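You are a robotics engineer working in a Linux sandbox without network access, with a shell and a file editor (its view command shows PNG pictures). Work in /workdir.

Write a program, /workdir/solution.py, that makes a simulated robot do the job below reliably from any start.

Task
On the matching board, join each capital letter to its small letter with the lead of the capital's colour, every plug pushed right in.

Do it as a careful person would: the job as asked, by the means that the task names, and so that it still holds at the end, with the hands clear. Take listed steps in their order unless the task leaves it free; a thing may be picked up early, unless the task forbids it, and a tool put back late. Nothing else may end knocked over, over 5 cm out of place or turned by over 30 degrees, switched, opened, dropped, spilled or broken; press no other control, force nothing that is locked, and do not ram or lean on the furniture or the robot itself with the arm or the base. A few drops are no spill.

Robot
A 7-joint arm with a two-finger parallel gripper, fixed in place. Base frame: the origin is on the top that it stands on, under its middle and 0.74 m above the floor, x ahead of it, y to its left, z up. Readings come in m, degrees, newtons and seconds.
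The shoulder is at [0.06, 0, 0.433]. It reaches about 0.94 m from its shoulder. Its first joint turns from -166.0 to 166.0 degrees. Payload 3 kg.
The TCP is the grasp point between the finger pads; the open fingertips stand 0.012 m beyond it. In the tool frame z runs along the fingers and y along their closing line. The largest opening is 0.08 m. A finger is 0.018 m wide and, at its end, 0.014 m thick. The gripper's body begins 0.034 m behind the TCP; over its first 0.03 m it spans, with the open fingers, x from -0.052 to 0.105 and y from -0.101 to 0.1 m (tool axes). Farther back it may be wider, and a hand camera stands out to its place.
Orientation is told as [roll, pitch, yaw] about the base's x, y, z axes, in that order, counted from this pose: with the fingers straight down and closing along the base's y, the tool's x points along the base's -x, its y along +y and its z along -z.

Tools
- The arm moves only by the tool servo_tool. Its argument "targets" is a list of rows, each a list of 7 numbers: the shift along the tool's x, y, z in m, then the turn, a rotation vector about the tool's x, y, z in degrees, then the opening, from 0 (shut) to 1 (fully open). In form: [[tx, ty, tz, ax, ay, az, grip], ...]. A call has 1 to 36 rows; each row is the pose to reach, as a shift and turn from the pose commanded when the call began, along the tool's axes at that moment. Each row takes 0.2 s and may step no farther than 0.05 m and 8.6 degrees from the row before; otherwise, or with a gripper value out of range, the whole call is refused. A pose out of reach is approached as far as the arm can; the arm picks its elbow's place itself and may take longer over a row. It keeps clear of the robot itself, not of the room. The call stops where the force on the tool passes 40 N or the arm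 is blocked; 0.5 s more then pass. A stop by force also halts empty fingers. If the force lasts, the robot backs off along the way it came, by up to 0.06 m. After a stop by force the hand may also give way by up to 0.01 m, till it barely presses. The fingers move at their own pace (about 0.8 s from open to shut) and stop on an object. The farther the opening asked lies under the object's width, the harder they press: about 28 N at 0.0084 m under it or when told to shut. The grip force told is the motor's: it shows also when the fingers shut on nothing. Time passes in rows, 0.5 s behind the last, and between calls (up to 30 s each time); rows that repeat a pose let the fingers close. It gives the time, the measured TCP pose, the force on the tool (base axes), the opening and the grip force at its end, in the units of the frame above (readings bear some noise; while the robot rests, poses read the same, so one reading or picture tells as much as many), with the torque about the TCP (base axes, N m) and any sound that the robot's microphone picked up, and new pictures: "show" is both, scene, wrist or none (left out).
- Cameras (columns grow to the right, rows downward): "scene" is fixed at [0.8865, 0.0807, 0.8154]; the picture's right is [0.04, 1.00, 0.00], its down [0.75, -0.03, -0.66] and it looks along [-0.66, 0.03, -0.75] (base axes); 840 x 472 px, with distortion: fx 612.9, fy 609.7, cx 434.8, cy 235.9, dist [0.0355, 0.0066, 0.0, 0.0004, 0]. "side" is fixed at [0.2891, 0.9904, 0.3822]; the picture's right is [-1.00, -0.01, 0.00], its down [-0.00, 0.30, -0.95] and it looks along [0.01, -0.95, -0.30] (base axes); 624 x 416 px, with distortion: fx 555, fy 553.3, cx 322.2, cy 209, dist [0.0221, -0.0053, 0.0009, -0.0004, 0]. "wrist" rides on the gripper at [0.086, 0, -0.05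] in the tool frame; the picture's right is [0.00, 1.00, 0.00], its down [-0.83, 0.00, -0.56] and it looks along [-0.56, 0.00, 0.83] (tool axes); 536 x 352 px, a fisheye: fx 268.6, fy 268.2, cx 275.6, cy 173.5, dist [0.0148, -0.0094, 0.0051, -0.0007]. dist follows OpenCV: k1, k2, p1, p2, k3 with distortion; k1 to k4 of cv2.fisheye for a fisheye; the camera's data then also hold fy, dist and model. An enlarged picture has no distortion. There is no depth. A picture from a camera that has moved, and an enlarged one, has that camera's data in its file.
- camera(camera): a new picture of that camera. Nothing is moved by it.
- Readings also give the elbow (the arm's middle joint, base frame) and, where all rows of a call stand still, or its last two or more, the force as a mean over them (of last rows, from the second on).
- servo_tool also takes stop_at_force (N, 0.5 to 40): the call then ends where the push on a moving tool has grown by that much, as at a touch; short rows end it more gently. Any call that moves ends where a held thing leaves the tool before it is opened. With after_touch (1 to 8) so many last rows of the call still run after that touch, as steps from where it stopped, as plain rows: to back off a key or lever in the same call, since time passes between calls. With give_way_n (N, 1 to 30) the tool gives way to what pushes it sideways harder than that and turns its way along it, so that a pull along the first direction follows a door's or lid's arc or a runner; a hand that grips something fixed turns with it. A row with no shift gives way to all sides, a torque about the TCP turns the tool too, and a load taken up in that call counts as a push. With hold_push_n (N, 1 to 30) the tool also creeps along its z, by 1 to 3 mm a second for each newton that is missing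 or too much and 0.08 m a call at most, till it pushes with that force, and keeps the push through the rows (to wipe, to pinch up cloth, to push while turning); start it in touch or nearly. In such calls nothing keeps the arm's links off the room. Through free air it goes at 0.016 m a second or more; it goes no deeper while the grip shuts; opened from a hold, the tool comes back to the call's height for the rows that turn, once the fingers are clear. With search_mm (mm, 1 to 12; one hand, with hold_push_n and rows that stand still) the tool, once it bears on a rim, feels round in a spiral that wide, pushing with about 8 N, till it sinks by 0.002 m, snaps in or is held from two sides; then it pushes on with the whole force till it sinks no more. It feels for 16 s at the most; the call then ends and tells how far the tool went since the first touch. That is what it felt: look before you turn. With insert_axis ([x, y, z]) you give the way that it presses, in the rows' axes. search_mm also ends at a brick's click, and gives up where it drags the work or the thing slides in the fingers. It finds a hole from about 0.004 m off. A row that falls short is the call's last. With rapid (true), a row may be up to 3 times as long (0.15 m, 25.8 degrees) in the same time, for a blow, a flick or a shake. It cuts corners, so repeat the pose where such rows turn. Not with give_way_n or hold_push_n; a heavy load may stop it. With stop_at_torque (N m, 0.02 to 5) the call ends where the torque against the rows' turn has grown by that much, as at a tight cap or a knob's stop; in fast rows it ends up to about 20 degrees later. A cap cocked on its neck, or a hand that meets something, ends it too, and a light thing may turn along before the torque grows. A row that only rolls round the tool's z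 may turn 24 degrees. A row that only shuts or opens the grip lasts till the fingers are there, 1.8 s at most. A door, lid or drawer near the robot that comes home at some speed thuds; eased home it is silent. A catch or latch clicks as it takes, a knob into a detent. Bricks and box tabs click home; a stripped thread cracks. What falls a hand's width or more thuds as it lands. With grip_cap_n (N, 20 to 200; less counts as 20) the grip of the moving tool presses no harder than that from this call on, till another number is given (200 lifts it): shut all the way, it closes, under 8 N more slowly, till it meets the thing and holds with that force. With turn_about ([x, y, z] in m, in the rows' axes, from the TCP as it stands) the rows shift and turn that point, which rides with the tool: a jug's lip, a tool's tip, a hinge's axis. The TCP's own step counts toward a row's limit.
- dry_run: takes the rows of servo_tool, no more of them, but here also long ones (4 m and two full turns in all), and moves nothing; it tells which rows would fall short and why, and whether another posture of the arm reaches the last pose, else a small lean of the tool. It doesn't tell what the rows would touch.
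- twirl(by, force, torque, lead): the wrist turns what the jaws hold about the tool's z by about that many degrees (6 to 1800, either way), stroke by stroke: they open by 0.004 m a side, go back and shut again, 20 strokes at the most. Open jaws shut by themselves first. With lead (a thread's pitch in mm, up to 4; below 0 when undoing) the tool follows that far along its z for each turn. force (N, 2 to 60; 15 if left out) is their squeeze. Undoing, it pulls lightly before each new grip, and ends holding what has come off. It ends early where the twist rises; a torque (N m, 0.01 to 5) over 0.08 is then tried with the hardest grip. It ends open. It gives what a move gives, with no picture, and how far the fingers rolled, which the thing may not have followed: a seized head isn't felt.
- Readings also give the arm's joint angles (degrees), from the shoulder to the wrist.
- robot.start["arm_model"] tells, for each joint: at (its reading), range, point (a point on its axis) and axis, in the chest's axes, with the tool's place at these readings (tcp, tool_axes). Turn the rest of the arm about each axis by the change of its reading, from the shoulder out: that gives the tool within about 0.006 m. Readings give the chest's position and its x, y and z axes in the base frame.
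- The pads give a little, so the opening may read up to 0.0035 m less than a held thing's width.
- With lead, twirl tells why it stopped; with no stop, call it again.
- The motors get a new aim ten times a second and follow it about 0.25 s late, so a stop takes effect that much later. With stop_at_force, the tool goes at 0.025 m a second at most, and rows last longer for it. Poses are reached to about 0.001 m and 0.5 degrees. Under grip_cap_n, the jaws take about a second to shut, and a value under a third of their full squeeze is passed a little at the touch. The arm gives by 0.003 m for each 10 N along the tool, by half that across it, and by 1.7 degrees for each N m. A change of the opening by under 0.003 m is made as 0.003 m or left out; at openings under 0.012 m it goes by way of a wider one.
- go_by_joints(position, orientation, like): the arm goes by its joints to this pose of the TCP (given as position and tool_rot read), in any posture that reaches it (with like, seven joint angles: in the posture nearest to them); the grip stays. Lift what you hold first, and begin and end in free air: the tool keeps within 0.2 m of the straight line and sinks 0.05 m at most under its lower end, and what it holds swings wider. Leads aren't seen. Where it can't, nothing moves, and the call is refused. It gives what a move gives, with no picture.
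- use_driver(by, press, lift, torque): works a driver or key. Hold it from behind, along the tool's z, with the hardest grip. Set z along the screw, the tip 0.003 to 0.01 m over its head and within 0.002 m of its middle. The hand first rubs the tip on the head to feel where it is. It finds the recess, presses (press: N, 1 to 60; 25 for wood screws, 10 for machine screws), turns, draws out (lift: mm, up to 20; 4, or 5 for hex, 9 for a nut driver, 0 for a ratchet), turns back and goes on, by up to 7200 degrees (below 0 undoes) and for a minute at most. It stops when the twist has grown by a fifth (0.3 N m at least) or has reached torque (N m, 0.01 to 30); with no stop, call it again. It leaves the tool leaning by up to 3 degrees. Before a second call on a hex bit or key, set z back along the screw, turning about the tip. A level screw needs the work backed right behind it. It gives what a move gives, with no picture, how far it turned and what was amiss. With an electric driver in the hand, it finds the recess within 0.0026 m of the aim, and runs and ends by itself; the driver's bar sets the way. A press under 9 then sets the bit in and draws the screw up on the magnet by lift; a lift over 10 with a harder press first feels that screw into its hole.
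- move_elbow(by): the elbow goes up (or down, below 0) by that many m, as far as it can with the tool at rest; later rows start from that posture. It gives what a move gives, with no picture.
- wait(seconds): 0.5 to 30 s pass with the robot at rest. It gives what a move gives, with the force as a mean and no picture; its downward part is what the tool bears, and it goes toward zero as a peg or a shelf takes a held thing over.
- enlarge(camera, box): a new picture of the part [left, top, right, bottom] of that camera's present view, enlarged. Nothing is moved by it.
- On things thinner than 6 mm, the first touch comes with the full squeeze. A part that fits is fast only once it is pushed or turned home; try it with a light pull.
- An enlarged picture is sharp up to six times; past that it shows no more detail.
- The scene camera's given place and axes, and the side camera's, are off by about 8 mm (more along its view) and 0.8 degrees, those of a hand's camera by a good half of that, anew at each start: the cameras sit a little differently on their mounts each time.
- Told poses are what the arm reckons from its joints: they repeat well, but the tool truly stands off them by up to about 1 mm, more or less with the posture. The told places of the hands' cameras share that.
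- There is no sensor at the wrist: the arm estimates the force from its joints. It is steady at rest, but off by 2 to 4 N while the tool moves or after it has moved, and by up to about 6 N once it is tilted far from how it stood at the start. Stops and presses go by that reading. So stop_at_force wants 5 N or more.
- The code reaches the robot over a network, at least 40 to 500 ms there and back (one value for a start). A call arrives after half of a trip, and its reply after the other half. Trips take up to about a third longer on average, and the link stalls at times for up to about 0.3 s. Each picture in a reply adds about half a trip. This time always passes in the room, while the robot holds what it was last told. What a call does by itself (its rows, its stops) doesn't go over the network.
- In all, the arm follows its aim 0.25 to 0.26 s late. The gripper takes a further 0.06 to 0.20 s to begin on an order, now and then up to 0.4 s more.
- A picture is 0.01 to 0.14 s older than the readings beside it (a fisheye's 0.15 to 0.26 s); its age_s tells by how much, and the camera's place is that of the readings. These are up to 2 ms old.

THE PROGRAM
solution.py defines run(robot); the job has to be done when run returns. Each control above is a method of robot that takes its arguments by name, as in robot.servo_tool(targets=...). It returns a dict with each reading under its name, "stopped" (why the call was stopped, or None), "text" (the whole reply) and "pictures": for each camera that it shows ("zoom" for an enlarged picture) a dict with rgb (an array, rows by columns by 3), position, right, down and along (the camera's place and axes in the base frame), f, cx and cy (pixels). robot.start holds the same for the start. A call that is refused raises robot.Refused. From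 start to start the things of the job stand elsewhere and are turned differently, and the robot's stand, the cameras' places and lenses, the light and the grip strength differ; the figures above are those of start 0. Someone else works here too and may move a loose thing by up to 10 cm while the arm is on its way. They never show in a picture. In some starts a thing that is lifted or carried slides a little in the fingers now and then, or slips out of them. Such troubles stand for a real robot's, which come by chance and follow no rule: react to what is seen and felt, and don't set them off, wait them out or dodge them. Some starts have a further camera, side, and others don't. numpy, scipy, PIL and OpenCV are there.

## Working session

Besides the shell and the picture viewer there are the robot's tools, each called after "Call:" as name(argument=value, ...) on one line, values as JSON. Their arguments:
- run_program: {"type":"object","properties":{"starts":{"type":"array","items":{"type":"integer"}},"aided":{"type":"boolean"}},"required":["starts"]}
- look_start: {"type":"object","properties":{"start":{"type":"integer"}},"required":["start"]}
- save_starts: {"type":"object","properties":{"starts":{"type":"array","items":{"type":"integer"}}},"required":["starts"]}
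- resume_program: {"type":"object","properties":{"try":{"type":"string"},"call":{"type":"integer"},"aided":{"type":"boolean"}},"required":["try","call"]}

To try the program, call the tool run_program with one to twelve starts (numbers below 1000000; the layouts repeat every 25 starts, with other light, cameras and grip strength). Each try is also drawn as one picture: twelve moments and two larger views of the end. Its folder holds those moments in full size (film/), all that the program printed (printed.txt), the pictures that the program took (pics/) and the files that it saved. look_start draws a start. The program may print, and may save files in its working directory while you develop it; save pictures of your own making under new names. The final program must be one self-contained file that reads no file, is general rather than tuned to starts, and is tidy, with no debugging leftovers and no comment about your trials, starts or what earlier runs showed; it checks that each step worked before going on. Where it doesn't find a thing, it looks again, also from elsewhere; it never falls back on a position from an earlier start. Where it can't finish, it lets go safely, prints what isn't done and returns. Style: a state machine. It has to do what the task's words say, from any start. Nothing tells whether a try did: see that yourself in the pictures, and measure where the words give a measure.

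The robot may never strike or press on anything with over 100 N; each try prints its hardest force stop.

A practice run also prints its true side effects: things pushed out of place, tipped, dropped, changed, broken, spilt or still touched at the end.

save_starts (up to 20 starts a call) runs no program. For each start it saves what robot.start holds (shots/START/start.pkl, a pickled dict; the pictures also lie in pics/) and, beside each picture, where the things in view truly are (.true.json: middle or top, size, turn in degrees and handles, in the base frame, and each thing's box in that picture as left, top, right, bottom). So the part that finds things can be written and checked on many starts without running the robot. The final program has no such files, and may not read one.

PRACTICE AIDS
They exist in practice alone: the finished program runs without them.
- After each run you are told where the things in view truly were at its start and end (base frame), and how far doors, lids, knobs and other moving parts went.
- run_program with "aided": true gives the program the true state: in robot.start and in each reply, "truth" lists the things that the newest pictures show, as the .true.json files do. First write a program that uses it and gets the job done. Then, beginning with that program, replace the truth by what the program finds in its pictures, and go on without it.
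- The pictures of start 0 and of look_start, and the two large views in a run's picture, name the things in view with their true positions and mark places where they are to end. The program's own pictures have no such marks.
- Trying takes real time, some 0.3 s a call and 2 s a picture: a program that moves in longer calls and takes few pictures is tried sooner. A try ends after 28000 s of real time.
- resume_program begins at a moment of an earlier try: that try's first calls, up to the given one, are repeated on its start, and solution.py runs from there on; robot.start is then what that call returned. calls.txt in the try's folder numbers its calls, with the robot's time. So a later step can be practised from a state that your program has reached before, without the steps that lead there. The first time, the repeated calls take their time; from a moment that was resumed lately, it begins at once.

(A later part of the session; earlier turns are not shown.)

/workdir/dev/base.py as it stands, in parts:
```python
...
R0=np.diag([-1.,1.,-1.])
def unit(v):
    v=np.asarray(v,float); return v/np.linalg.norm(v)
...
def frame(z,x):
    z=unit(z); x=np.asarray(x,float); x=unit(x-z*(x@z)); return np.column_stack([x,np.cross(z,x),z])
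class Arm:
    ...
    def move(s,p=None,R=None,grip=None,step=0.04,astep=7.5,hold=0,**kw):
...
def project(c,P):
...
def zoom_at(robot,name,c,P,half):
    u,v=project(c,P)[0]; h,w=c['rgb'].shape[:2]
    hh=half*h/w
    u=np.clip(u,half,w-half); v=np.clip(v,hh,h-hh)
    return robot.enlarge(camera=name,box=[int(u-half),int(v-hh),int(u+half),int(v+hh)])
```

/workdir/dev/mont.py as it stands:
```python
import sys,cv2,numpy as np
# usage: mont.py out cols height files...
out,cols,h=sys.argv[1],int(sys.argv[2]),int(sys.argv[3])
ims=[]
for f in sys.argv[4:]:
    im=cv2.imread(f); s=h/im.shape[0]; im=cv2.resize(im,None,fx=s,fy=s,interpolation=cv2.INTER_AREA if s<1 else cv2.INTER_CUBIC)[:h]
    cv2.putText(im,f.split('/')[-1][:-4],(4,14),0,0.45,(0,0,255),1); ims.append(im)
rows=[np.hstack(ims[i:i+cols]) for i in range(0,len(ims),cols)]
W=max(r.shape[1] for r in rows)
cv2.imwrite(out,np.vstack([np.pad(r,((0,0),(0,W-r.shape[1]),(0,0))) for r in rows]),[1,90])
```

View /workdir/v/a.jpg

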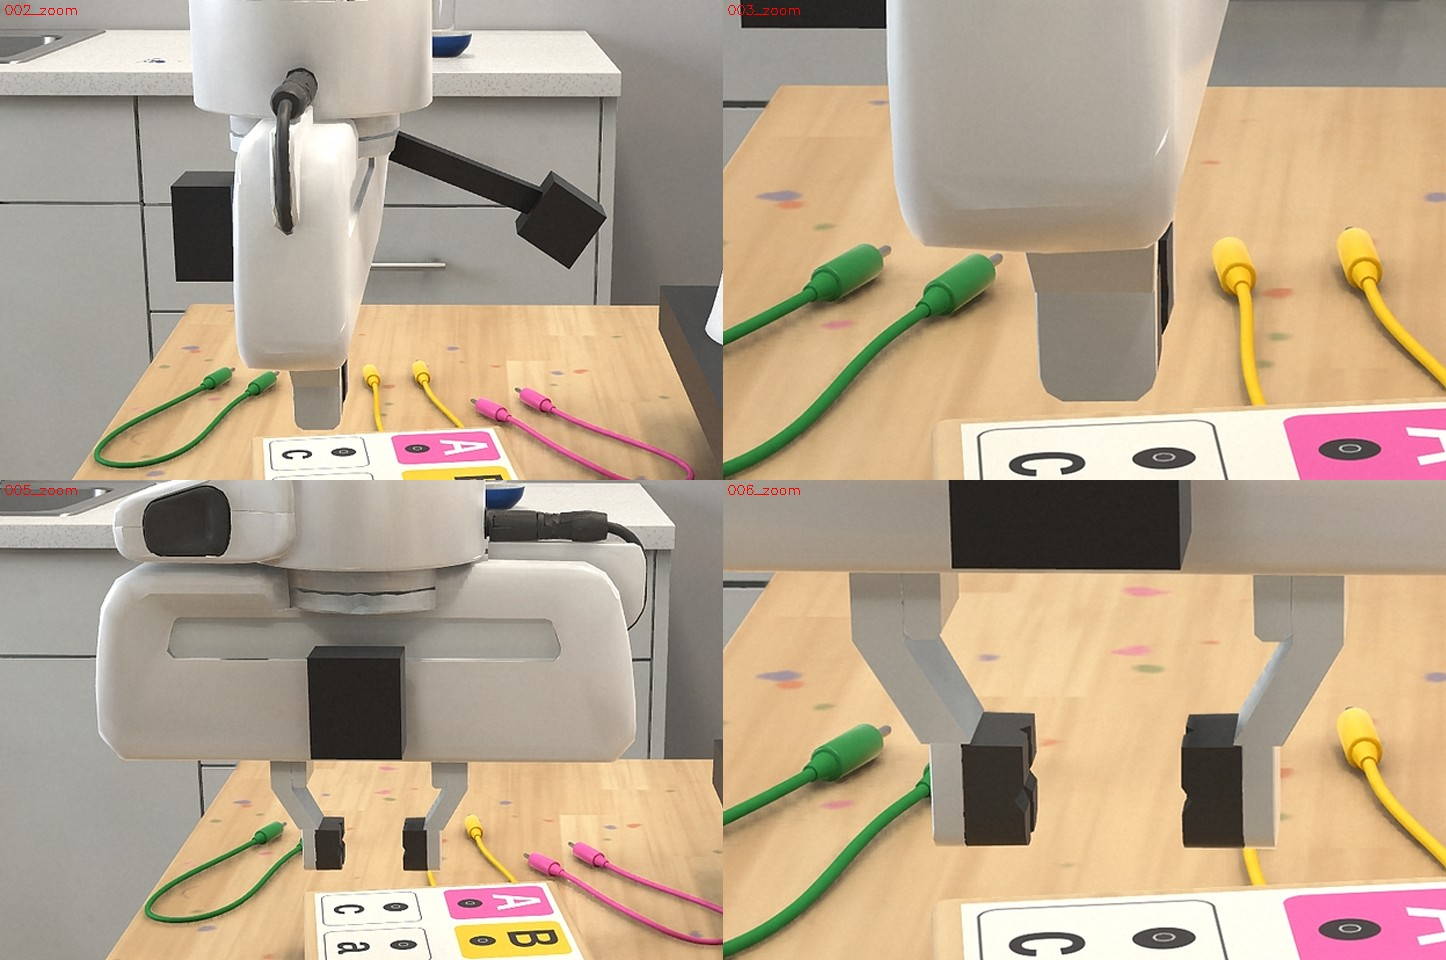

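View /workdir/v/b.jpg

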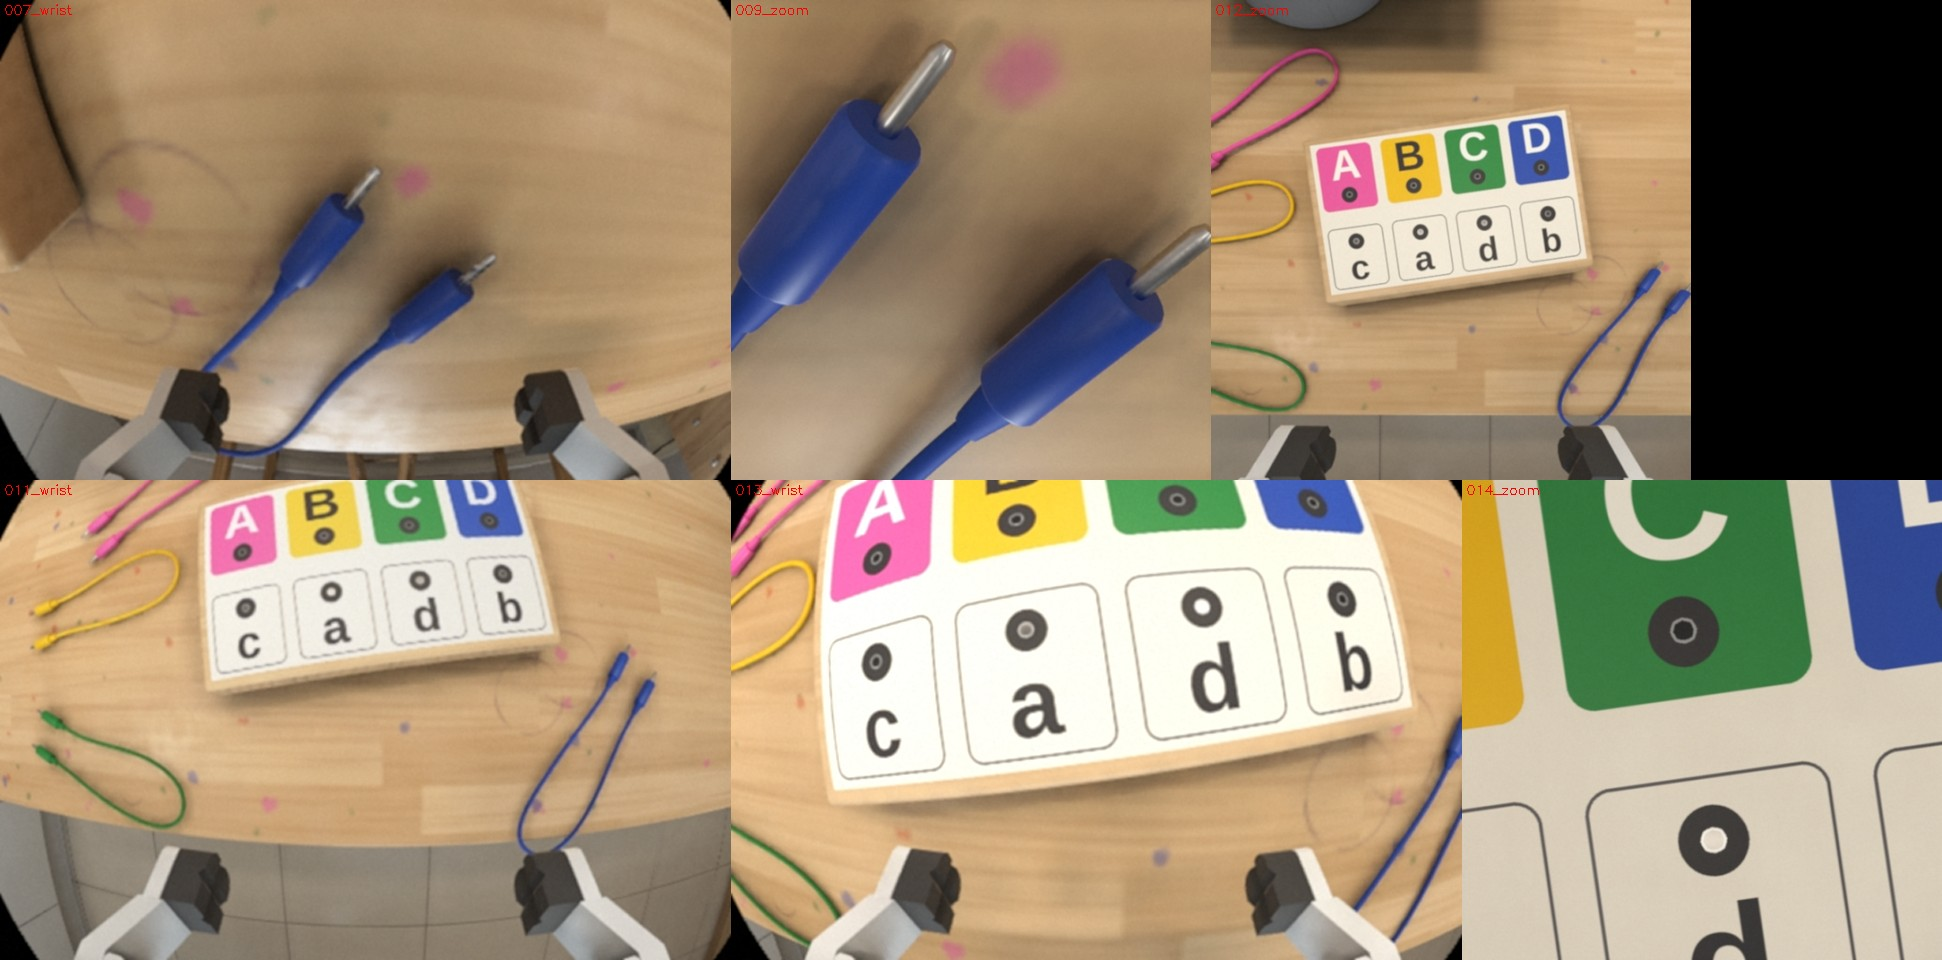

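```bash
cd /workdir; cat >> dev/base.py <<'EOF'
def rays(c,uv):
    uv=np.atleast_2d(np.asarray(uv,float)); assert 'dist' not in c
    return c['along']+np.outer((uv[:,0]-c['cx'])/c['f'],c['right'])+np.outer((uv[:,1]-c['cy'])/c['f'],c['down'])
def on_plane(c,uv,z,axis=2):
    d=rays(c,uv); return c['position']+d*((z-c['position'][axis])/d[:,axis])[:,None]
def loadpic(f):
    import json
    c=json.load(open(f+'.json')); c={k:(np.array(v) if isinstance(v,list) else v) for k,v in c.items()}
    c['rgb']=cv2.imread(f+'.png')[:,:,::-1].copy(); return c
EOF
cat > dev/t1.py <<'EOF'
from base import *
d='/workdir/runs/003_start0/pics/'
c=loadpic(d+'002_zoom'); s=414/480
tip=on_plane(c,np.array([[316,429]])*s,0.42+0.02,1)[0]
print('tip',tip)
off=tip-[0.3496,0.44,0.1995-0.0095]
for n,uv,y in [('box low out',(176,281),0.018),('box low in',(232,281),0.018),('box up out',(171,186),0.018),('cam low',(570,269),0.0125),('cam out',(606,221),0.0125),('cam top',(554,172),-0.0125),('cam in',(516,236),0.0125),('hand low -x',(240,362),0.095),('hand low +x',(348,362),0.095),('finger l',(295,422),0.02),('finger r',(339,422),0.02),('l7 l',(193,100),0),('l7 r',(433,100),0),('stick',(398,145),0)]:
    P=on_plane(c,np.array([uv])*s,0.42+y,1)[0]-off-[0.3496,0.42,0.1995]
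    print(n,'tool x %.4f z %.4f'%(-P[0],-P[2]))
c=loadpic(d+'012_zoom')
# rectify the board
a=np.radians(98); ex=np.array([np.cos(a),np.sin(a),0]); ey=np.array([-np.sin(a),np.cos(a),0])
u,v=np.meshgrid(np.arange(-600,600)*0.00025,np.arange(400,-400,-1)*0.00025)
P=np.array([0.332,0.162,0.04])+u[...,None]*ex+v[...,None]*ey
uv=project(c,P.reshape(-1,3)).reshape(800,1200,2).astype('f4')
im=cv2.remap(c['rgb'][:,:,::-1],uv[...,0],uv[...,1],cv2.INTER_CUBIC); cv2.imwrite('/workdir/v/a.jpg',im)
c=loadpic(d+'009_zoom'); s=536/480
pts=np.array([[948-731,42],[884-731,130],[893-731,125],[770-731,275],[745-731,322],[864-731,103],[918-731,150]])*s
P=on_plane(c,pts,0.006); print(P, [np.linalg.norm(P[i]-P[0]) for i in range(5)],np.linalg.norm(P[5]-P[6]))
EOF
cd dev; python3 t1.py
```

```text
tip [0.34739636 0.44       0.19119876]
box low out tool x -0.0507 z -0.0479
box low in tool x -0.0299 z -0.0479
box up out tool x -0.0506 z -0.0835
cam low tool x 0.0960 z -0.0515
cam out tool x 0.1089 z -0.0697
cam top tool x 0.0907 z -0.0837
cam in tool x 0.0756 z -0.0640
hand low -x tool x -0.0162 z -0.0395
hand low +x tool x 0.0190 z -0.0396
finger l tool x -0.0079 z 0.0067
finger r tool x 0.0088 z 0.0067
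l7 l tool x -0.0442 z -0.1124
l7 r tool x 0.0447 z -0.1125
stick tool x 0.0316 z -0.0958
[[0.38365551 0.40866373 0.006     ]
 [0.39677138 0.39963708 0.006     ]
 [0.39597357 0.400934   0.006     ]
 [0.42321199 0.38007712 0.006     ]
 [0.43343024 0.37451385 0.006     ]
 [0.39255008 0.39711473 0.006     ]
 [0.40001991 0.40431348 0.006     ]] [np.float64(0.0), np.float64(0.01592188515965601), np.float64(0.014542462358785337), np.float64(0.04880480922727142), np.float64(0.06036338241363431)] 0.010374030119494093
```

View /workdir/v/a.jpg

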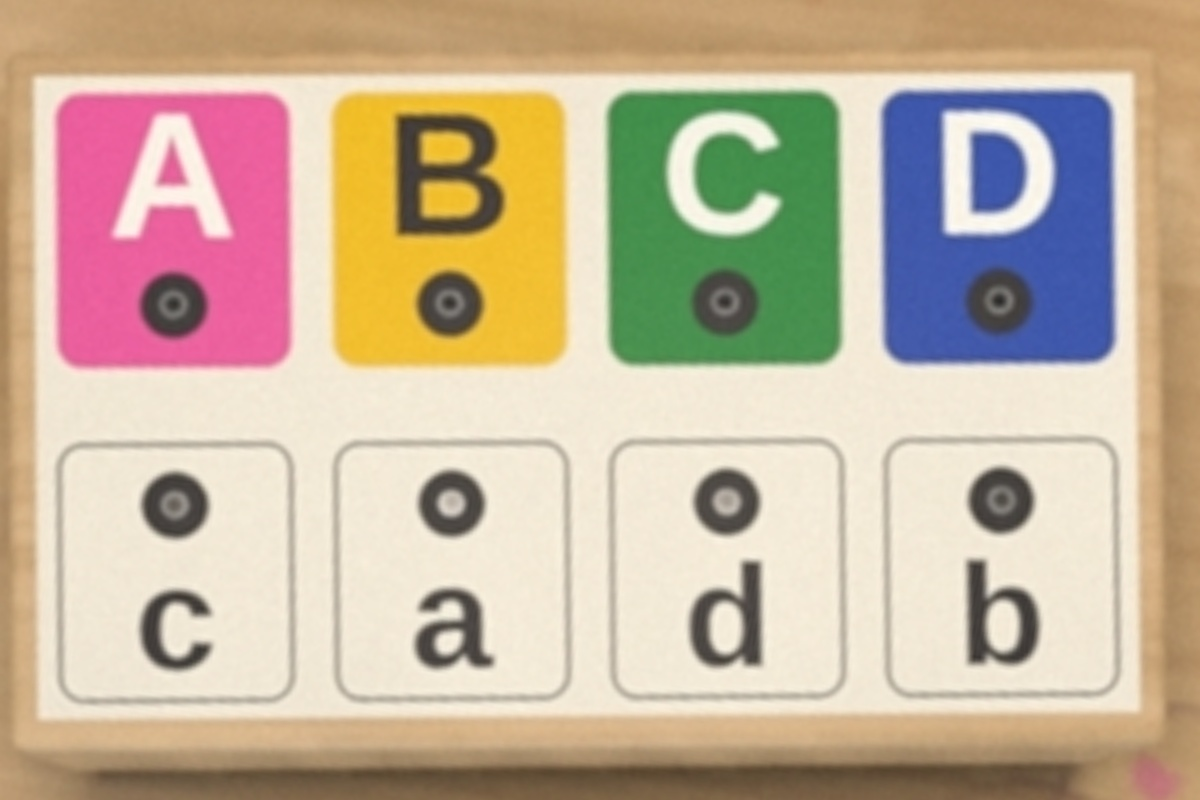

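```bash
cd /workdir; cat > dev/e2.py <<'EOF'
UP=np.array([0,0,1.])
def brief(r,tag=''):
    print(tag,r['clock'],r['position'],r['tool_rot'],'F',r['wrist_force'],'T',r['ft_torque'],'gap',r['finger_gap'],r['finger_force'],r['joint angles'],'STOP',r['stopped'])
    print('     ',[l for l in r['text'].split('\n') if l.split(':')[0] not in ('clock','position','tool_rot','wrist_force','ft_torque','finger_gap','finger_force','joint angles','elbow','chest position','chest axes',"joints allow a turn about the tool's z of")])
def run(robot):
    a=Arm(robot); P=robot.start['pictures']
    T=robot.start['truth']
    pl=[t for t in T if t['name']=='blue plug'][0]
    y=np.radians(pl['yaw']-90); p=np.array([np.cos(y),np.sin(y),0]); al=np.radians(50)
    Rg=frame(np.sin(al)*p-np.cos(al)*UP,UP)
    g=np.array(pl['centre'])-0.012*p; g[2]=0.0
    brief(a.move(g+[0,0,0.1],Rg,grip=0.4,show='wrist'),'above')
    r=a.move(g+[0,0,0.025],show='wrist');brief(r)
    zoom_at(robot,'wrist',r['pictures']['wrist'],pl['centre'],100)
    brief(a.move(g+[0,0,0.004],step=0.002,stop_at_force=5),'touch')
    zoom_at(robot,'side',P['side'],a.p-0.03*p+[0,0,0.02],70)
    brief(a.move(a.p+[0,0,0.0015],hold=1))
    r=a.move(grip=0,hold=2,show='wrist');brief(r,'shut')
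    zoom_at(robot,'wrist',r['pictures']['wrist'],pl['centre'],100)
    zoom_at(robot,'side',P['side'],a.p-0.03*p+[0,0,0.02],70)
    r=a.move(a.p+[0,0,0.1],step=0.02,show='both');brief(r,'lift')
    zoom_at(robot,'side',P['side'],a.p-0.03*p+[0,0,-0.02],150)
    b=np.radians(98); ex=np.array([np.cos(b),np.sin(b),0]); ey=np.array([-np.sin(b),np.cos(b),0])
    S=np.array([0.332,0.162,0.04])+0.102*ex+0.0245*ey
    back=unit(-ey+0.5*ex)
    Ri=frame(-np.sin(al)*UP-np.cos(al)*back,-UP)
    print(Ri, Rot.from_matrix(a.R.T@Ri).as_rotvec(degrees=True))
    r=a.move(S+[0.05,0.05,0.15],frame(-UP,p),step=0.02,astep=5,show='both');brief(r,'mid')
    r=a.move(S+[0.05,0.05,0.15],frame(-UP,[0,1,0]),step=0.02,astep=5);brief(r,'mid')
    r=a.move(S+[0.05,0.05,0.15],frame(-UP,back),step=0.02,astep=5);brief(r,'mid')
    r=a.move(S+[0,0,0.1],Ri,step=0.02,astep=5,show='both');brief(r,'over')
    zoom_at(robot,'side',P['side'],a.p+[0,0,-0.02],150)
    zoom_at(robot,'wrist',r['pictures']['wrist'],a.p+[0,0,-0.02],100)
    r=a.move(S+[0,0,0.05]+0.007*back,step=0.02,show='both');brief(r,'over')
    zoom_at(robot,'side',P['side'],a.p+[0,0,-0.02],70)
    zoom_at(robot,'scene',P['scene'],a.p+[0,0,-0.02],70)
    zoom_at(robot,'wrist',r['pictures']['wrist'],a.p+[0,0,-0.03],80)
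    print(r['truth'])
EOF
cat dev/base.py dev/e2.py > solution.py
```

```text
(no output)
```

Call:
run_program(starts=[0], aided=true)

```text
start 0: the program ran to its end; ended at 20 s after 21 calls; force stops 1, the hardest at 82 N; side effects: none; picture: runs/004_start0/film.png
truly, at the start (base frame, m): pink lead middle [0.193, -0.039, 0.004]; pink plug middle [0.275, -0.122, 0.006], turned 33.0 degrees; pink plug middle [0.24, -0.144, 0.007], turned 30.0 degrees; yellow lead middle [0.33, -0.099, 0.004]; yellow plug middle [0.372, -0.208, 0.006], turned 9.0 degrees; yellow plug middle [0.331, -0.214, 0.007], turned 7.0 degrees; green lead middle [0.514, -0.084, 0.004]; green plug middle [0.496, -0.199, 0.006], turned -21.0 degrees; green plug middle [0.457, -0.184, 0.007], turned -23.0 degrees; blue lead middle [0.51, 0.348, 0.004]; blue plug middle [0.404, 0.396, 0.006], turned -126.0 degrees; blue plug middle [0.428, 0.429, 0.007], turned -128.0 degrees; matching board middle [0.332, 0.162, 0.02], turned 98.0 degrees
truly, at the end (base frame, m): pink lead middle [0.193, -0.039, 0.004]; pink plug middle [0.275, -0.122, 0.006], turned 33.0 degrees; pink plug middle [0.24, -0.144, 0.007], turned 30.0 degrees; yellow lead middle [0.33, -0.099, 0.004]; yellow plug middle [0.372, -0.208, 0.006], turned 9.0 degrees; yellow plug middle [0.331, -0.214, 0.007], turned 7.0 degrees; green lead middle [0.514, -0.084, 0.004]; green plug middle [0.496, -0.199, 0.006], turned -21.0 degrees; green plug middle [0.457, -0.184, 0.007], turned -23.0 degrees; blue lead middle [0.51, 0.348, 0.004]; blue plug middle [0.404, 0.396, 0.006], turned -126.0 degrees; blue plug middle [0.428, 0.429, 0.007], turned -128.0 degrees; matching board middle [0.332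, 0.162, 0.02], turned 98.0 degrees
0.1, -0.03, -0.05] gap 0.0 21.8 [135.6, 56.5, -78.5, 145.4, 78.2, 56.9, 118.9] STOP None
      ["out of reach, approached as far as the arm can: row 1 (row 1: the arm would meet the robot's body; short by 0.011 m and 5.0 degrees)", 'stops so far: 1, the hardest at 82 N']
over 20.0 [0.3, 0.2629, 0.0901] [-0.3, 0.2, -121.8] F [-0.7, -0.3, 0.3] T [0.05, -0.06, 0.06] gap 0.0 22.5 [131.4, 60.0, -60.4, 149.5, 99.0, 49.8, 108.3] STOP None
      ['stops so far: 1, the hardest at 82 N']
[{'name': 'pink lead', 'centre': [0.193, -0.039, 0.004], 'corners': [[0.262, -0.102, 0.006], [0.168, 0.03, 0.002], [0.138, 0.008, 0.002], [0.227, -0.124, 0.005]], 'top_z': 0.006}, {'name': 'pink plug', 'centre': [0.275, -0.122, 0.006], 'size': [0.012, 0.012, 0.052], 'yaw': 33.0, 'tilt': 90, 'foot_top_z': [-0.003, 0.014]}, {'name': 'pink plug', 'centre': [0.24, -0.144, 0.007], 'size': [0.012, 0.012, 0.052], 'yaw': 30.0, 'tilt': 93, 'foot_top_z': [-0.003, 0.016]}, {'name': 'yellow lead', 'centre': [0.33, -0.099, 0.004], 'corners': [[0.367, -0.184, 0.006], [0.333, -0.025, 0.002], [0.297, -0.033, 0.002], [0.327, -0.19, 0.005]], 'top_z': 0.006}, {'name': 'yellow plug', 'centre': [0.372, -0.208, 0.006], 'size': [0.012, 0.012, 0.052], 'yaw': 9.0, 'tilt': 90, 'foot_top_z': [-0.003, 0.014]}, {'name': 'yellow plug', 'centre': [0.331, -0.214, 0.007], 'size': [0.012, 0.012, 0.052], 'yaw': 7.0, 'tilt': 93, 'foot_top_z': [-0.003, 0.016]}, {'name': 'green lead', 'centre': [0.514, -0.084, 0.004], 'corners': [[0.554, -0.02, 0.002], [0.519, -0.01, 0.002], [0.466, -0.162, 0.005], [0.504, -0.177, 0.006]], 'top_z': 0.006}, {'name': 'green plug', 'centre': [0.496, -0.199, 0.006], 'size': [0.012, 0.012, 0.052], 'yaw': -21.0, 'tilt': 90, 'foot_top_z': [-0.003, 0.014]}, {'name': 'green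 plug', 'centre': [0.457, -0.184, 0.007], 'size': [0.012, 0.012, 0.052], 'yaw': -23.0, 'tilt': 93, 'foot_top_z': [-0.003, 0.016]}, {'name': 'blue lead', 'centre': [0.51, 0.348, 0.004], 'corners': [[0.579, 0.324, 0.002], [0.448, 0.415, 0.005], [0.424, 0.382, 0.006], [0.559, 0.293, 0.002]], 'top_z': 0.006}, {'name': 'blue plug', 'centre': [0.404, 0.396, 0.006], 'size': [0.012, 0.012, 0.052], 'yaw': -126.0, 'tilt': 90, 'foot_top_z': [-0.003, 0.014]}, {'name': 'blue plug', 'centre': [0.428, 0.429, 0.007], 'size': [0.012, 0.012, 0.052], 'yaw': -128.0, 'tilt': 93, 'foot_top_z': [-0.003, 0.016]}, {'name': 'matching board', 'centre': [0.332, 0.162, 0.02], 'size': [0.28, 0.17, 0.04], 'yaw': 98.0, 'tilt': 0, 'foot_top_z': [0.0, 0.04]}]
```

```bash
cd /workdir; head -n -1 runs/004_start0/printed.txt | cut -c1-330; cd runs/004_start0/pics; ls | grep png | tr '\n' ' '; python3 ../../../dev/mont.py /workdir/v/a.jpg 3 350 $(ls 00[1-9]*.png 01[01]*.png | head -9)
```

```text
above 2.4 [0.4134, 0.3895, 0.0997] [-0.1, 49.9, -36.3] F [-0.2, -2.1, -1.4] T [0.34, 0.06, -0.06] gap 0.0317 0.1 [23.2, 43.7, 12.5, 113.4, 47.6, 55.3, 31.0] STOP None
      []
 3.6 [0.4125, 0.3884, 0.0291] [-0.8, 49.8, -36.4] F [-1.6, -2.5, 2.1] T [-0.11, 0.15, -0.18] gap 0.0317 0.0 [23.8, 54.2, 12.1, 107.1, 47.1, 52.3, 28.4] STOP stopped in row 2: the force on the tool passed its limit at 82 N (the readings are from after the stop); the commanded pose is now the measured one
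      ['stops so far: 1, the hardest at 82 N', 'stopped in row 2: the force on the tool passed its limit at 82 N (the readings are from after the stop); the commanded pose is now the measured one']
touch 4.8 [0.413, 0.3882, 0.0294] [-0.5, 49.8, -36.1] F [0.1, -0.3, -0.6] T [0.05, 0.23, -0.06] gap 0.0317 0.0 [23.7, 54.2, 12.2, 107.1, 47.1, 52.3, 28.1] STOP stopped in row 2: the force on the tool changed by as much as was asked; the commanded pose now lies on the row's line, as far along as the tool got
      ['stops so far: 1, the hardest at 82 N', "stopped in row 2: the force on the tool changed by as much as was asked; the commanded pose now lies on the row's line, as far along as the tool got"]
 5.9 [0.413, 0.3884, 0.0303] [-0.2, 49.9, -35.9] F [0.0, -1.3, -3.1] T [0.27, 0.28, -0.12] gap 0.0317 0.1 [23.6, 54.1, 12.3, 107.2, 47.2, 52.3, 27.9] STOP None
      ['stops so far: 1, the hardest at 82 N']
shut 7.4 [0.4129, 0.3884, 0.0315] [-0.2, 49.9, -35.9] F [-0.3, -0.4, -3.4] T [0.21, 0.25, -0.11] gap 0.0 21.8 [23.6, 53.9, 12.3, 107.3, 47.2, 52.4, 28.0] STOP None
      ['mean force: [-0.3, -0.61, -3.37]', 'stops so far: 1, the hardest at 82 N']
lift 9.3 [0.4126, 0.388, 0.131] [-0.4, 49.9, -36.1] F [0.1, -0.2, -2.4] T [0.19, 0.26, -0.02] gap 0.0 22.2 [22.4, 39.2, 13.1, 115.6, 46.6, 57.2, 32.9] STOP None
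      ['stops so far: 1, the hardest at 82 N']
[[ 0.63082426  0.56734155 -0.5293244 ]
 [ 0.43460884 -0.82348258 -0.36468012]
 [-0.64278761  0.         -0.76604444]] [-10.31451596 -58.40117933 117.5617421 ]
mid 12.1 [0.3433, 0.3096, 0.1897] [0.0, 0.2, -36.3] F [-1.1, -0.4, -0.6] T [0.06, -0.11, 0.04] gap 0.0 21.9 [53.1, 8.6, -5.1, 152.4, 2.9, 19.1, 81.6] STOP None
      ['stops so far: 1, the hardest at 82 N']
mid 15.0 [0.3442, 0.3098, 0.1899] [-0.4, 0.1, -90.6] F [-0.9, 0.0, -0.7] T [0.06, -0.07, -0.01] gap 0.0 21.6 [96.8, 13.0, -44.5, 151.1, 26.3, 21.8, 119.0] STOP None
      ['stops so far: 1, the hardest at 82 N']
mid 17.2 [0.3431, 0.3103, 0.1902] [-0.3, 0.2, -121.8] F [-0.7, 0.8, -1.1] T [-0.09, -0.02, -0.05] gap 0.0 22.0 [135.6, 56.6, -78.5, 145.4, 78.3, 57.0, 118.9] STOP None
      ["out of reach, approached as far as the arm can: row 8 (row 8: the arm would meet the robot's body; short by 0.0 m and 5.0 degrees)", 'stops so far: 1, the hardest at 82 N']
over 17.9 [0.3432, 0.3098, 0.19] [-0.3, 0.1, -121.8] F [-0.8, 0.9, -0.9] T [-0.1, -0.03, -0.05] gap 0.0 21.8 [135.6, 56.5, -78.5, 145.4, 78.2, 56.9, 118.9] STOP None
      ["out of reach, approached as far as the arm can: row 1 (row 1: the arm would meet the robot's body; short by 0.011 m and 5.0 degrees)", 'stops so far: 1, the hardest at 82 N']
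over 20.0 [0.3, 0.2629, 0.0901] [-0.3, 0.2, -121.8] F [-0.7, -0.3, 0.3] T [0.05, -0.06, 0.06] gap 0.0 22.5 [131.4, 60.0, -60.4, 149.5, 99.0, 49.8, 108.3] STOP None
      ['stops so far: 1, the hardest at 82 N']
000_scene.png 000_side.png 000_wrist.png 001_wrist.png 002_wrist.png 003_zoom.png 005_zoom.png 008_wrist.png 009_zoom.png 010_zoom.png 011_scene.png 011_wrist.png 012_zoom.png 013_scene.png 013_wrist.png 017_scene.png 017_wrist.png 018_zoom.png 019_zoom.png 020_scene.png 020_wrist.png 021_zoom.png 022_zoom.png 023_zoom.png 
```

View /workdir/v/a.jpg

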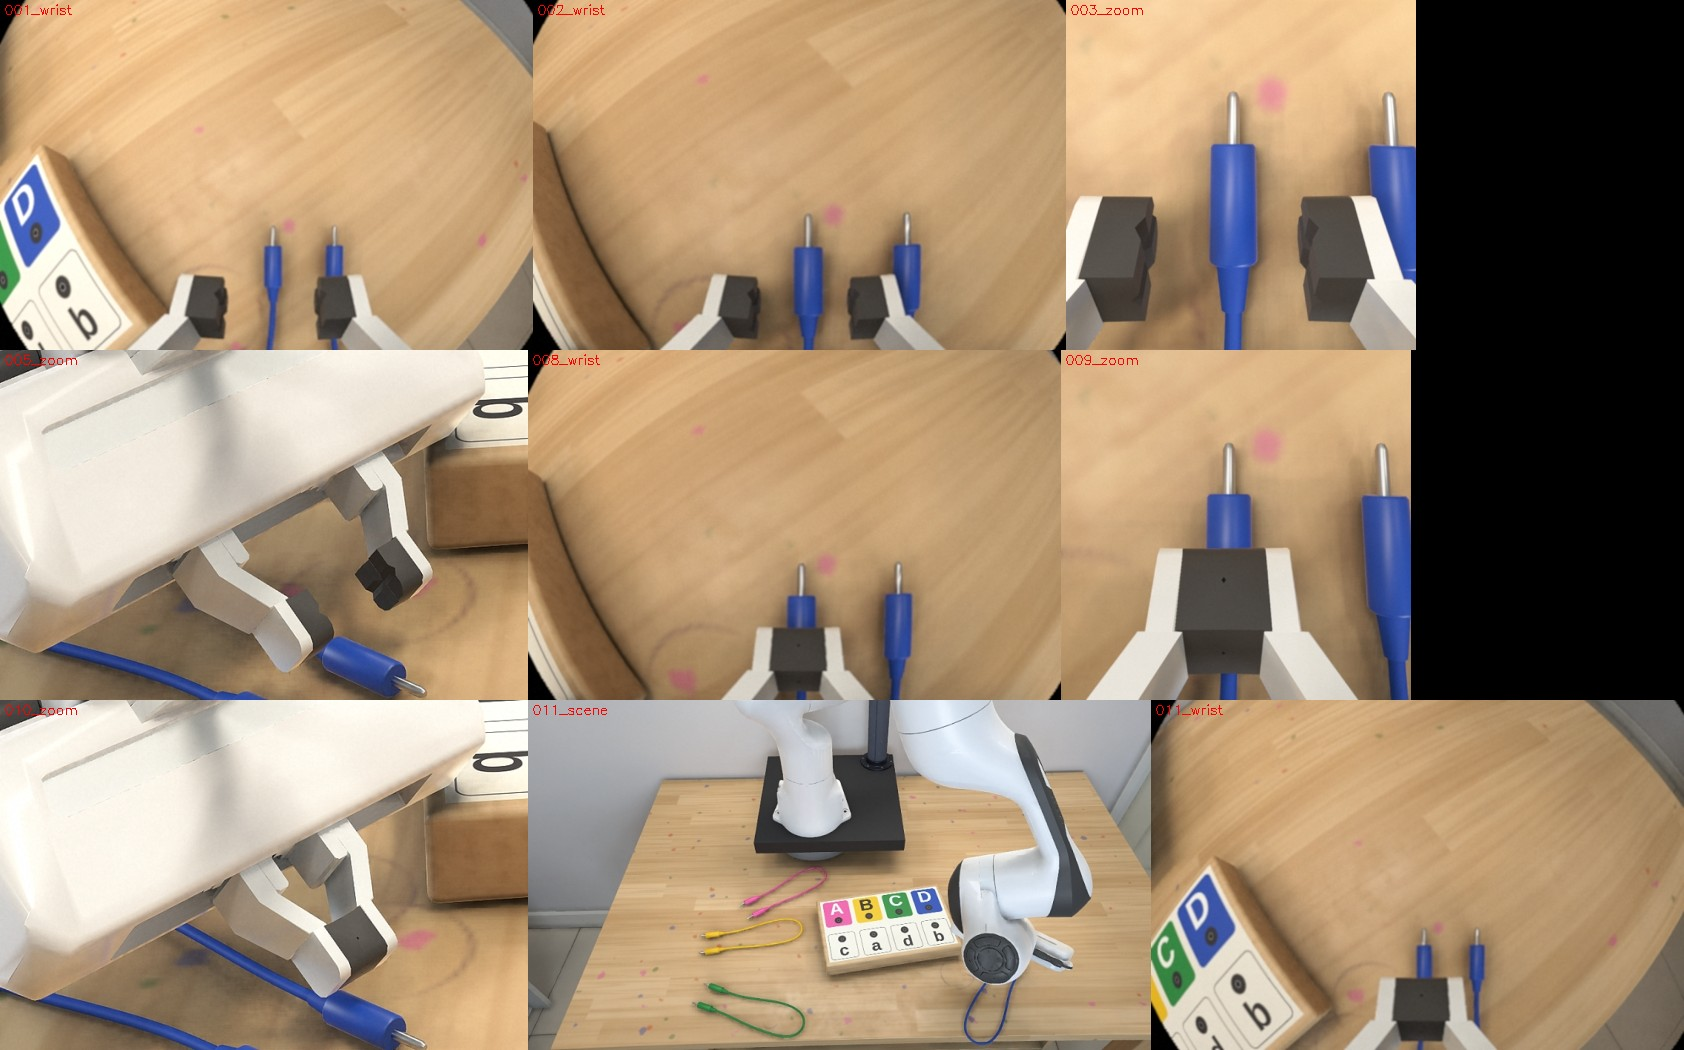

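```bash
cd /workdir; cat >> dev/base.py <<'EOF'
UP=np.array([0,0,1.])
def brief(r,tag=''):
    print(tag,r['clock'],r['position'],r['tool_rot'],'F',r['wrist_force'],'T',r['ft_torque'],'gap',r['finger_gap'],r['finger_force'],r['joint angles'],'STOP',r['stopped'])
    x=[l for l in r['text'].split('\n') if l.split(':')[0] not in ('clock','position','tool_rot','wrist_force','ft_torque','finger_gap','finger_force','joint angles','elbow','chest position','chest axes',"joints allow a turn about the tool's z of",'stops so far') and l!=r['stopped']]
    if x: print('     ',x)
def hd(deg): return np.array([np.cos(np.radians(deg)),np.sin(np.radians(deg)),0])
def plugs(r,name):
    for t in r['truth']:
        if name in t['name']: print('      ',{k:v for k,v in t.items() if k in('name','centre','yaw','tilt','top_z')})
EOF
cat > dev/e2.py <<'EOF'
def run(robot):
    a=Arm(robot); P=robot.start['pictures']
    T=robot.start['truth']
    pl=[t for t in T if t['name']=='green plug'][0]
    p=hd(pl['yaw']-90); al=np.radians(50)
    Rg=frame(np.sin(al)*p-np.cos(al)*UP,UP)
    g=np.array(pl['centre'])-0.012*p; g[2]=0.0
    brief(a.move(g+[0,0,0.2],R0,grip=0.4),'above')
    brief(a.move(g+[0,0,0.05],Rg,grip=0.4,hold=1),'above')
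    brief(a.move(g+[0,0,0.022],stop_at_force=8),'near')
    brief(a.move(g+[0,0,0.004],step=0.002,stop_at_force=5),'touch')
    brief(a.move(a.p+[0,0,0.0015],hold=1))
    r=a.move(grip=0,hold=2,show='wrist');brief(r,'shut')
    zoom_at(robot,'wrist',r['pictures']['wrist'],pl['centre'],100)
    zoom_at(robot,'scene',P['scene'],a.p-0.03*p+[0,0,0.01],70)
    r=a.move(a.p+[0,0,0.1],step=0.02,show='both');brief(r,'lift');plugs(r,'green')
    b=np.radians(98); ex=np.array([np.cos(b),np.sin(b),0]); ey=np.array([-np.sin(b),np.cos(b),0])
    S=np.array([0.332,0.162,0.04])+0.034*ex+0.0245*ey
    back=-ey
    Ri=frame(-np.sin(al)*UP-np.cos(al)*back,-UP)
    r=a.move([0.48,-0.1,0.15],frame(-UP,p),step=0.02,astep=5,show='both');brief(r,'mid')
    r=a.move(S+[0.1,-0.1,0.15],frame(-UP,back),step=0.02,astep=5,show='both');brief(r,'mid')
    r=a.move(S+[0,0,0.1],Ri,step=0.02,astep=5,show='both');brief(r,'over');plugs(r,'green')
    robot.camera(camera='side')
    r=a.move(S+[0,0,0.05]+0.007*back,step=0.02,show='both',stop_at_force=8);brief(r,'over');plugs(r,'green')
    zoom_at(robot,'side',P['side'],a.p+[0.03,0,0.0],100)
    zoom_at(robot,'side',P['side'],a.p+[0,0,-0.02],52)
    zoom_at(robot,'wrist',r['pictures']['wrist'],a.p+[0,0,-0.03],80)
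EOF
cat dev/base.py dev/e2.py > solution.py
```

```text
(no output)
```

Call:
run_program(starts=[0], aided=true)

```text
start 0: the program ran to its end; ended at 28 s after 17 calls; force stops 0; side effects: lead green a is still touched; picture: runs/005_start0/film.png
truly, at the start (base frame, m): pink lead middle [0.193, -0.039, 0.004]; pink plug middle [0.275, -0.122, 0.006], turned 33.0 degrees; pink plug middle [0.24, -0.144, 0.007], turned 30.0 degrees; yellow lead middle [0.33, -0.099, 0.004]; yellow plug middle [0.372, -0.208, 0.006], turned 9.0 degrees; yellow plug middle [0.331, -0.214, 0.007], turned 7.0 degrees; green lead middle [0.514, -0.084, 0.004]; green plug middle [0.496, -0.199, 0.006], turned -21.0 degrees; green plug middle [0.457, -0.184, 0.007], turned -23.0 degrees; blue lead middle [0.51, 0.348, 0.004]; blue plug middle [0.404, 0.396, 0.006], turned -126.0 degrees; blue plug middle [0.428, 0.429, 0.007], turned -128.0 degrees; matching board middle [0.332, 0.162, 0.02], turned 98.0 degrees
truly, at the end (base frame, m): pink lead middle [0.193, -0.039, 0.004]; pink plug middle [0.275, -0.122, 0.006], turned 33.0 degrees; pink plug middle [0.24, -0.144, 0.007], turned 30.0 degrees; yellow lead middle [0.33, -0.099, 0.004]; yellow plug middle [0.372, -0.208, 0.006], turned 9.0 degrees; yellow plug middle [0.331, -0.214, 0.007], turned 7.0 degrees; green lead middle [0.284, 0.081, 0.073]; green plug middle [0.302, 0.192, 0.077], turned 142.0 degrees; green plug middle [0.384, -0.054, 0.009], turned 37.0 degrees; blue lead middle [0.51, 0.348, 0.004]; blue plug middle [0.404, 0.396, 0.006], turned -126.0 degrees; blue plug middle [0.428, 0.429, 0.007], turned -128.0 degrees; matching board middle [0.332, 0.162, 0.02], turned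 98.0 degrees
.5, -37.4, 34.6, -34.3] STOP None
near 7.8 [0.4999, -0.1878, 0.0219] [0.2, 50.1, 69.2] F [-1.7, -0.7, -2.5] T [-0.24, -0.02, 0.15] gap 0.0317 0.1 [24.3, 57.3, -31.9, 120.7, -36.8, 33.4, -32.9] STOP None
touch 9.5 [0.5002, -0.1877, 0.0149] [0.2, 50.0, 69.3] F [-1.5, 0.1, -2.6] T [-0.32, 0.03, 0.13] gap 0.0317 0.1 [24.0, 58.3, -31.5, 120.0, -36.7, 33.1, -32.6] STOP stopped in row 6: the force on the tool changed by as much as was asked; the commanded pose now lies on the row's line, as far along as the tool got
 10.5 [0.5, -0.1879, 0.0158] [0.2, 50.1, 69.3] F [-1.5, -0.9, -3.8] T [-0.31, 0.06, 0.09] gap 0.0317 0.1 [24.0, 58.2, -31.5, 120.1, -36.7, 33.2, -32.7] STOP None
shut 12.1 [0.5, -0.1879, 0.0157] [0.2, 50.1, 69.3] F [-1.4, -0.9, -3.8] T [-0.32, 0.07, 0.08] gap 0.011 27.9 [24.0, 58.2, -31.5, 120.1, -36.7, 33.2, -32.7] STOP None
      ['mean force: [-1.45, -0.92, -3.82]']
lift 13.9 [0.4997, -0.1879, 0.1166] [0.2, 50.0, 69.3] F [0.1, -1.2, -3.7] T [-0.27, 0.22, -0.06] gap 0.011 28.6 [28.0, 42.0, -36.6, 129.0, -39.9, 39.0, -37.0] STOP None
       {'name': 'green lead', 'centre': [0.525, -0.094, 0.042], 'top_z': 0.107}
       {'name': 'green plug', 'centre': [0.495, -0.199, 0.107], 'yaw': -22.0, 'tilt': 91}
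       {'name': 'green plug', 'centre': [0.453, -0.185, 0.006], 'yaw': -32.0, 'tilt': 90}
mid 16.7 [0.4805, -0.0999, 0.1504] [0.0, -0.1, 68.9] F [-0.9, 0.4, 0.1] T [-0.02, -0.02, 0.03] gap 0.011 27.7 [-14.3, 17.2, 0.8, 149.0, -0.7, 13.8, -81.8] STOP None
mid 22.2 [0.4034, 0.0925, 0.1891] [0.2, -0.2, -172.2] F [-0.6, -2.0, 0.5] T [0.22, -0.06, -0.02] gap 0.011 28.1 [-18.8, 1.8, 32.9, 163.7, -4.3, 15.1, -169.6] STOP None
over 24.7 [0.3038, 0.1936, 0.139] [0.3, -40.1, -172.5] F [0.2, -0.8, -3.4] T [-0.02, 0.16, 0.05] gap 0.011 28.0 [-8.9, 25.0, 36.3, 145.5, -0.9, 52.0, -157.1] STOP None
       {'name': 'green lead', 'centre': [0.286, 0.082, 0.094], 'top_z': 0.176}
       {'name': 'green plug', 'centre': [0.294, 0.192, 0.127], 'yaw': 142.0, 'tilt': 1}
       {'name': 'green plug', 'centre': [0.383, -0.055, 0.008], 'yaw': 35.0, 'tilt': 78}
over 27.4 [0.3113, 0.1935, 0.0891] [0.3, -40.1, -172.5] F [-1.4, -0.1, -1.4] T [-0.04, -0.03, 0.04] gap 0.011 27.7 [-4.1, 34.2, 29.7, 141.6, -5.8, 46.9, -155.4] STOP None
       {'name': 'green lead', 'centre': [0.284, 0.081, 0.073], 'top_z': 0.128}
       {'name': 'green plug', 'centre': [0.302, 0.192, 0.077], 'yaw': 142.0, 'tilt': 1}
       {'name': 'green plug', 'centre': [0.384, -0.054, 0.009], 'yaw': 37.0, 'tilt': 76}
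```

```bash
cd /workdir; d=$(ls -d runs/* | tail -1); cut -c1-300 $d/printed.txt; cd $d/pics; python3 ../../../dev/mont.py /workdir/v/a.jpg 3 400 $(ls *.png | grep -v ^000 | grep -v wrist)
```

```text
above 3.0 [0.5006, -0.1882, 0.1999] [0.1, 0.0, 0.2] F [-0.4, -1.0, -0.7] T [0.15, -0.06, 0.01] gap 0.0317 0.1 [-1.6, 14.7, -20.0, 141.2, 11.8, 25.5, -31.8] STOP None
above 6.1 [0.5003, -0.1877, 0.0496] [0.2, 50.1, 69.4] F [-2.0, -1.2, -3.0] T [-0.32, 0.03, 0.16] gap 0.0317 0.1 [25.6, 53.0, -33.3, 123.5, -37.4, 34.6, -34.3] STOP None
near 7.8 [0.4999, -0.1878, 0.0219] [0.2, 50.1, 69.2] F [-1.7, -0.7, -2.5] T [-0.24, -0.02, 0.15] gap 0.0317 0.1 [24.3, 57.3, -31.9, 120.7, -36.8, 33.4, -32.9] STOP None
touch 9.5 [0.5002, -0.1877, 0.0149] [0.2, 50.0, 69.3] F [-1.5, 0.1, -2.6] T [-0.32, 0.03, 0.13] gap 0.0317 0.1 [24.0, 58.3, -31.5, 120.0, -36.7, 33.1, -32.6] STOP stopped in row 6: the force on the tool changed by as much as was asked; the commanded pose now lies on the row's line, as far along as t
 10.5 [0.5, -0.1879, 0.0158] [0.2, 50.1, 69.3] F [-1.5, -0.9, -3.8] T [-0.31, 0.06, 0.09] gap 0.0317 0.1 [24.0, 58.2, -31.5, 120.1, -36.7, 33.2, -32.7] STOP None
shut 12.1 [0.5, -0.1879, 0.0157] [0.2, 50.1, 69.3] F [-1.4, -0.9, -3.8] T [-0.32, 0.07, 0.08] gap 0.011 27.9 [24.0, 58.2, -31.5, 120.1, -36.7, 33.2, -32.7] STOP None
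      ['mean force: [-1.45, -0.92, -3.82]']
lift 13.9 [0.4997, -0.1879, 0.1166] [0.2, 50.0, 69.3] F [0.1, -1.2, -3.7] T [-0.27, 0.22, -0.06] gap 0.011 28.6 [28.0, 42.0, -36.6, 129.0, -39.9, 39.0, -37.0] STOP None
       {'name': 'green lead', 'centre': [0.525, -0.094, 0.042], 'top_z': 0.107}
       {'name': 'green plug', 'centre': [0.495, -0.199, 0.107], 'yaw': -22.0, 'tilt': 91}
       {'name': 'green plug', 'centre': [0.453, -0.185, 0.006], 'yaw': -32.0, 'tilt': 90}
mid 16.7 [0.4805, -0.0999, 0.1504] [0.0, -0.1, 68.9] F [-0.9, 0.4, 0.1] T [-0.02, -0.02, 0.03] gap 0.011 27.7 [-14.3, 17.2, 0.8, 149.0, -0.7, 13.8, -81.8] STOP None
mid 22.2 [0.4034, 0.0925, 0.1891] [0.2, -0.2, -172.2] F [-0.6, -2.0, 0.5] T [0.22, -0.06, -0.02] gap 0.011 28.1 [-18.8, 1.8, 32.9, 163.7, -4.3, 15.1, -169.6] STOP None
over 24.7 [0.3038, 0.1936, 0.139] [0.3, -40.1, -172.5] F [0.2, -0.8, -3.4] T [-0.02, 0.16, 0.05] gap 0.011 28.0 [-8.9, 25.0, 36.3, 145.5, -0.9, 52.0, -157.1] STOP None
       {'name': 'green lead', 'centre': [0.286, 0.082, 0.094], 'top_z': 0.176}
       {'name': 'green plug', 'centre': [0.294, 0.192, 0.127], 'yaw': 142.0, 'tilt': 1}
       {'name': 'green plug', 'centre': [0.383, -0.055, 0.008], 'yaw': 35.0, 'tilt': 78}
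over 27.4 [0.3113, 0.1935, 0.0891] [0.3, -40.1, -172.5] F [-1.4, -0.1, -1.4] T [-0.04, -0.03, 0.04] gap 0.011 27.7 [-4.1, 34.2, 29.7, 141.6, -5.8, 46.9, -155.4] STOP None
       {'name': 'green lead', 'centre': [0.284, 0.081, 0.073], 'top_z': 0.128}
       {'name': 'green plug', 'centre': [0.302, 0.192, 0.077], 'yaw': 142.0, 'tilt': 1}
       {'name': 'green plug', 'centre': [0.384, -0.054, 0.009], 'yaw': 37.0, 'tilt': 76}
```

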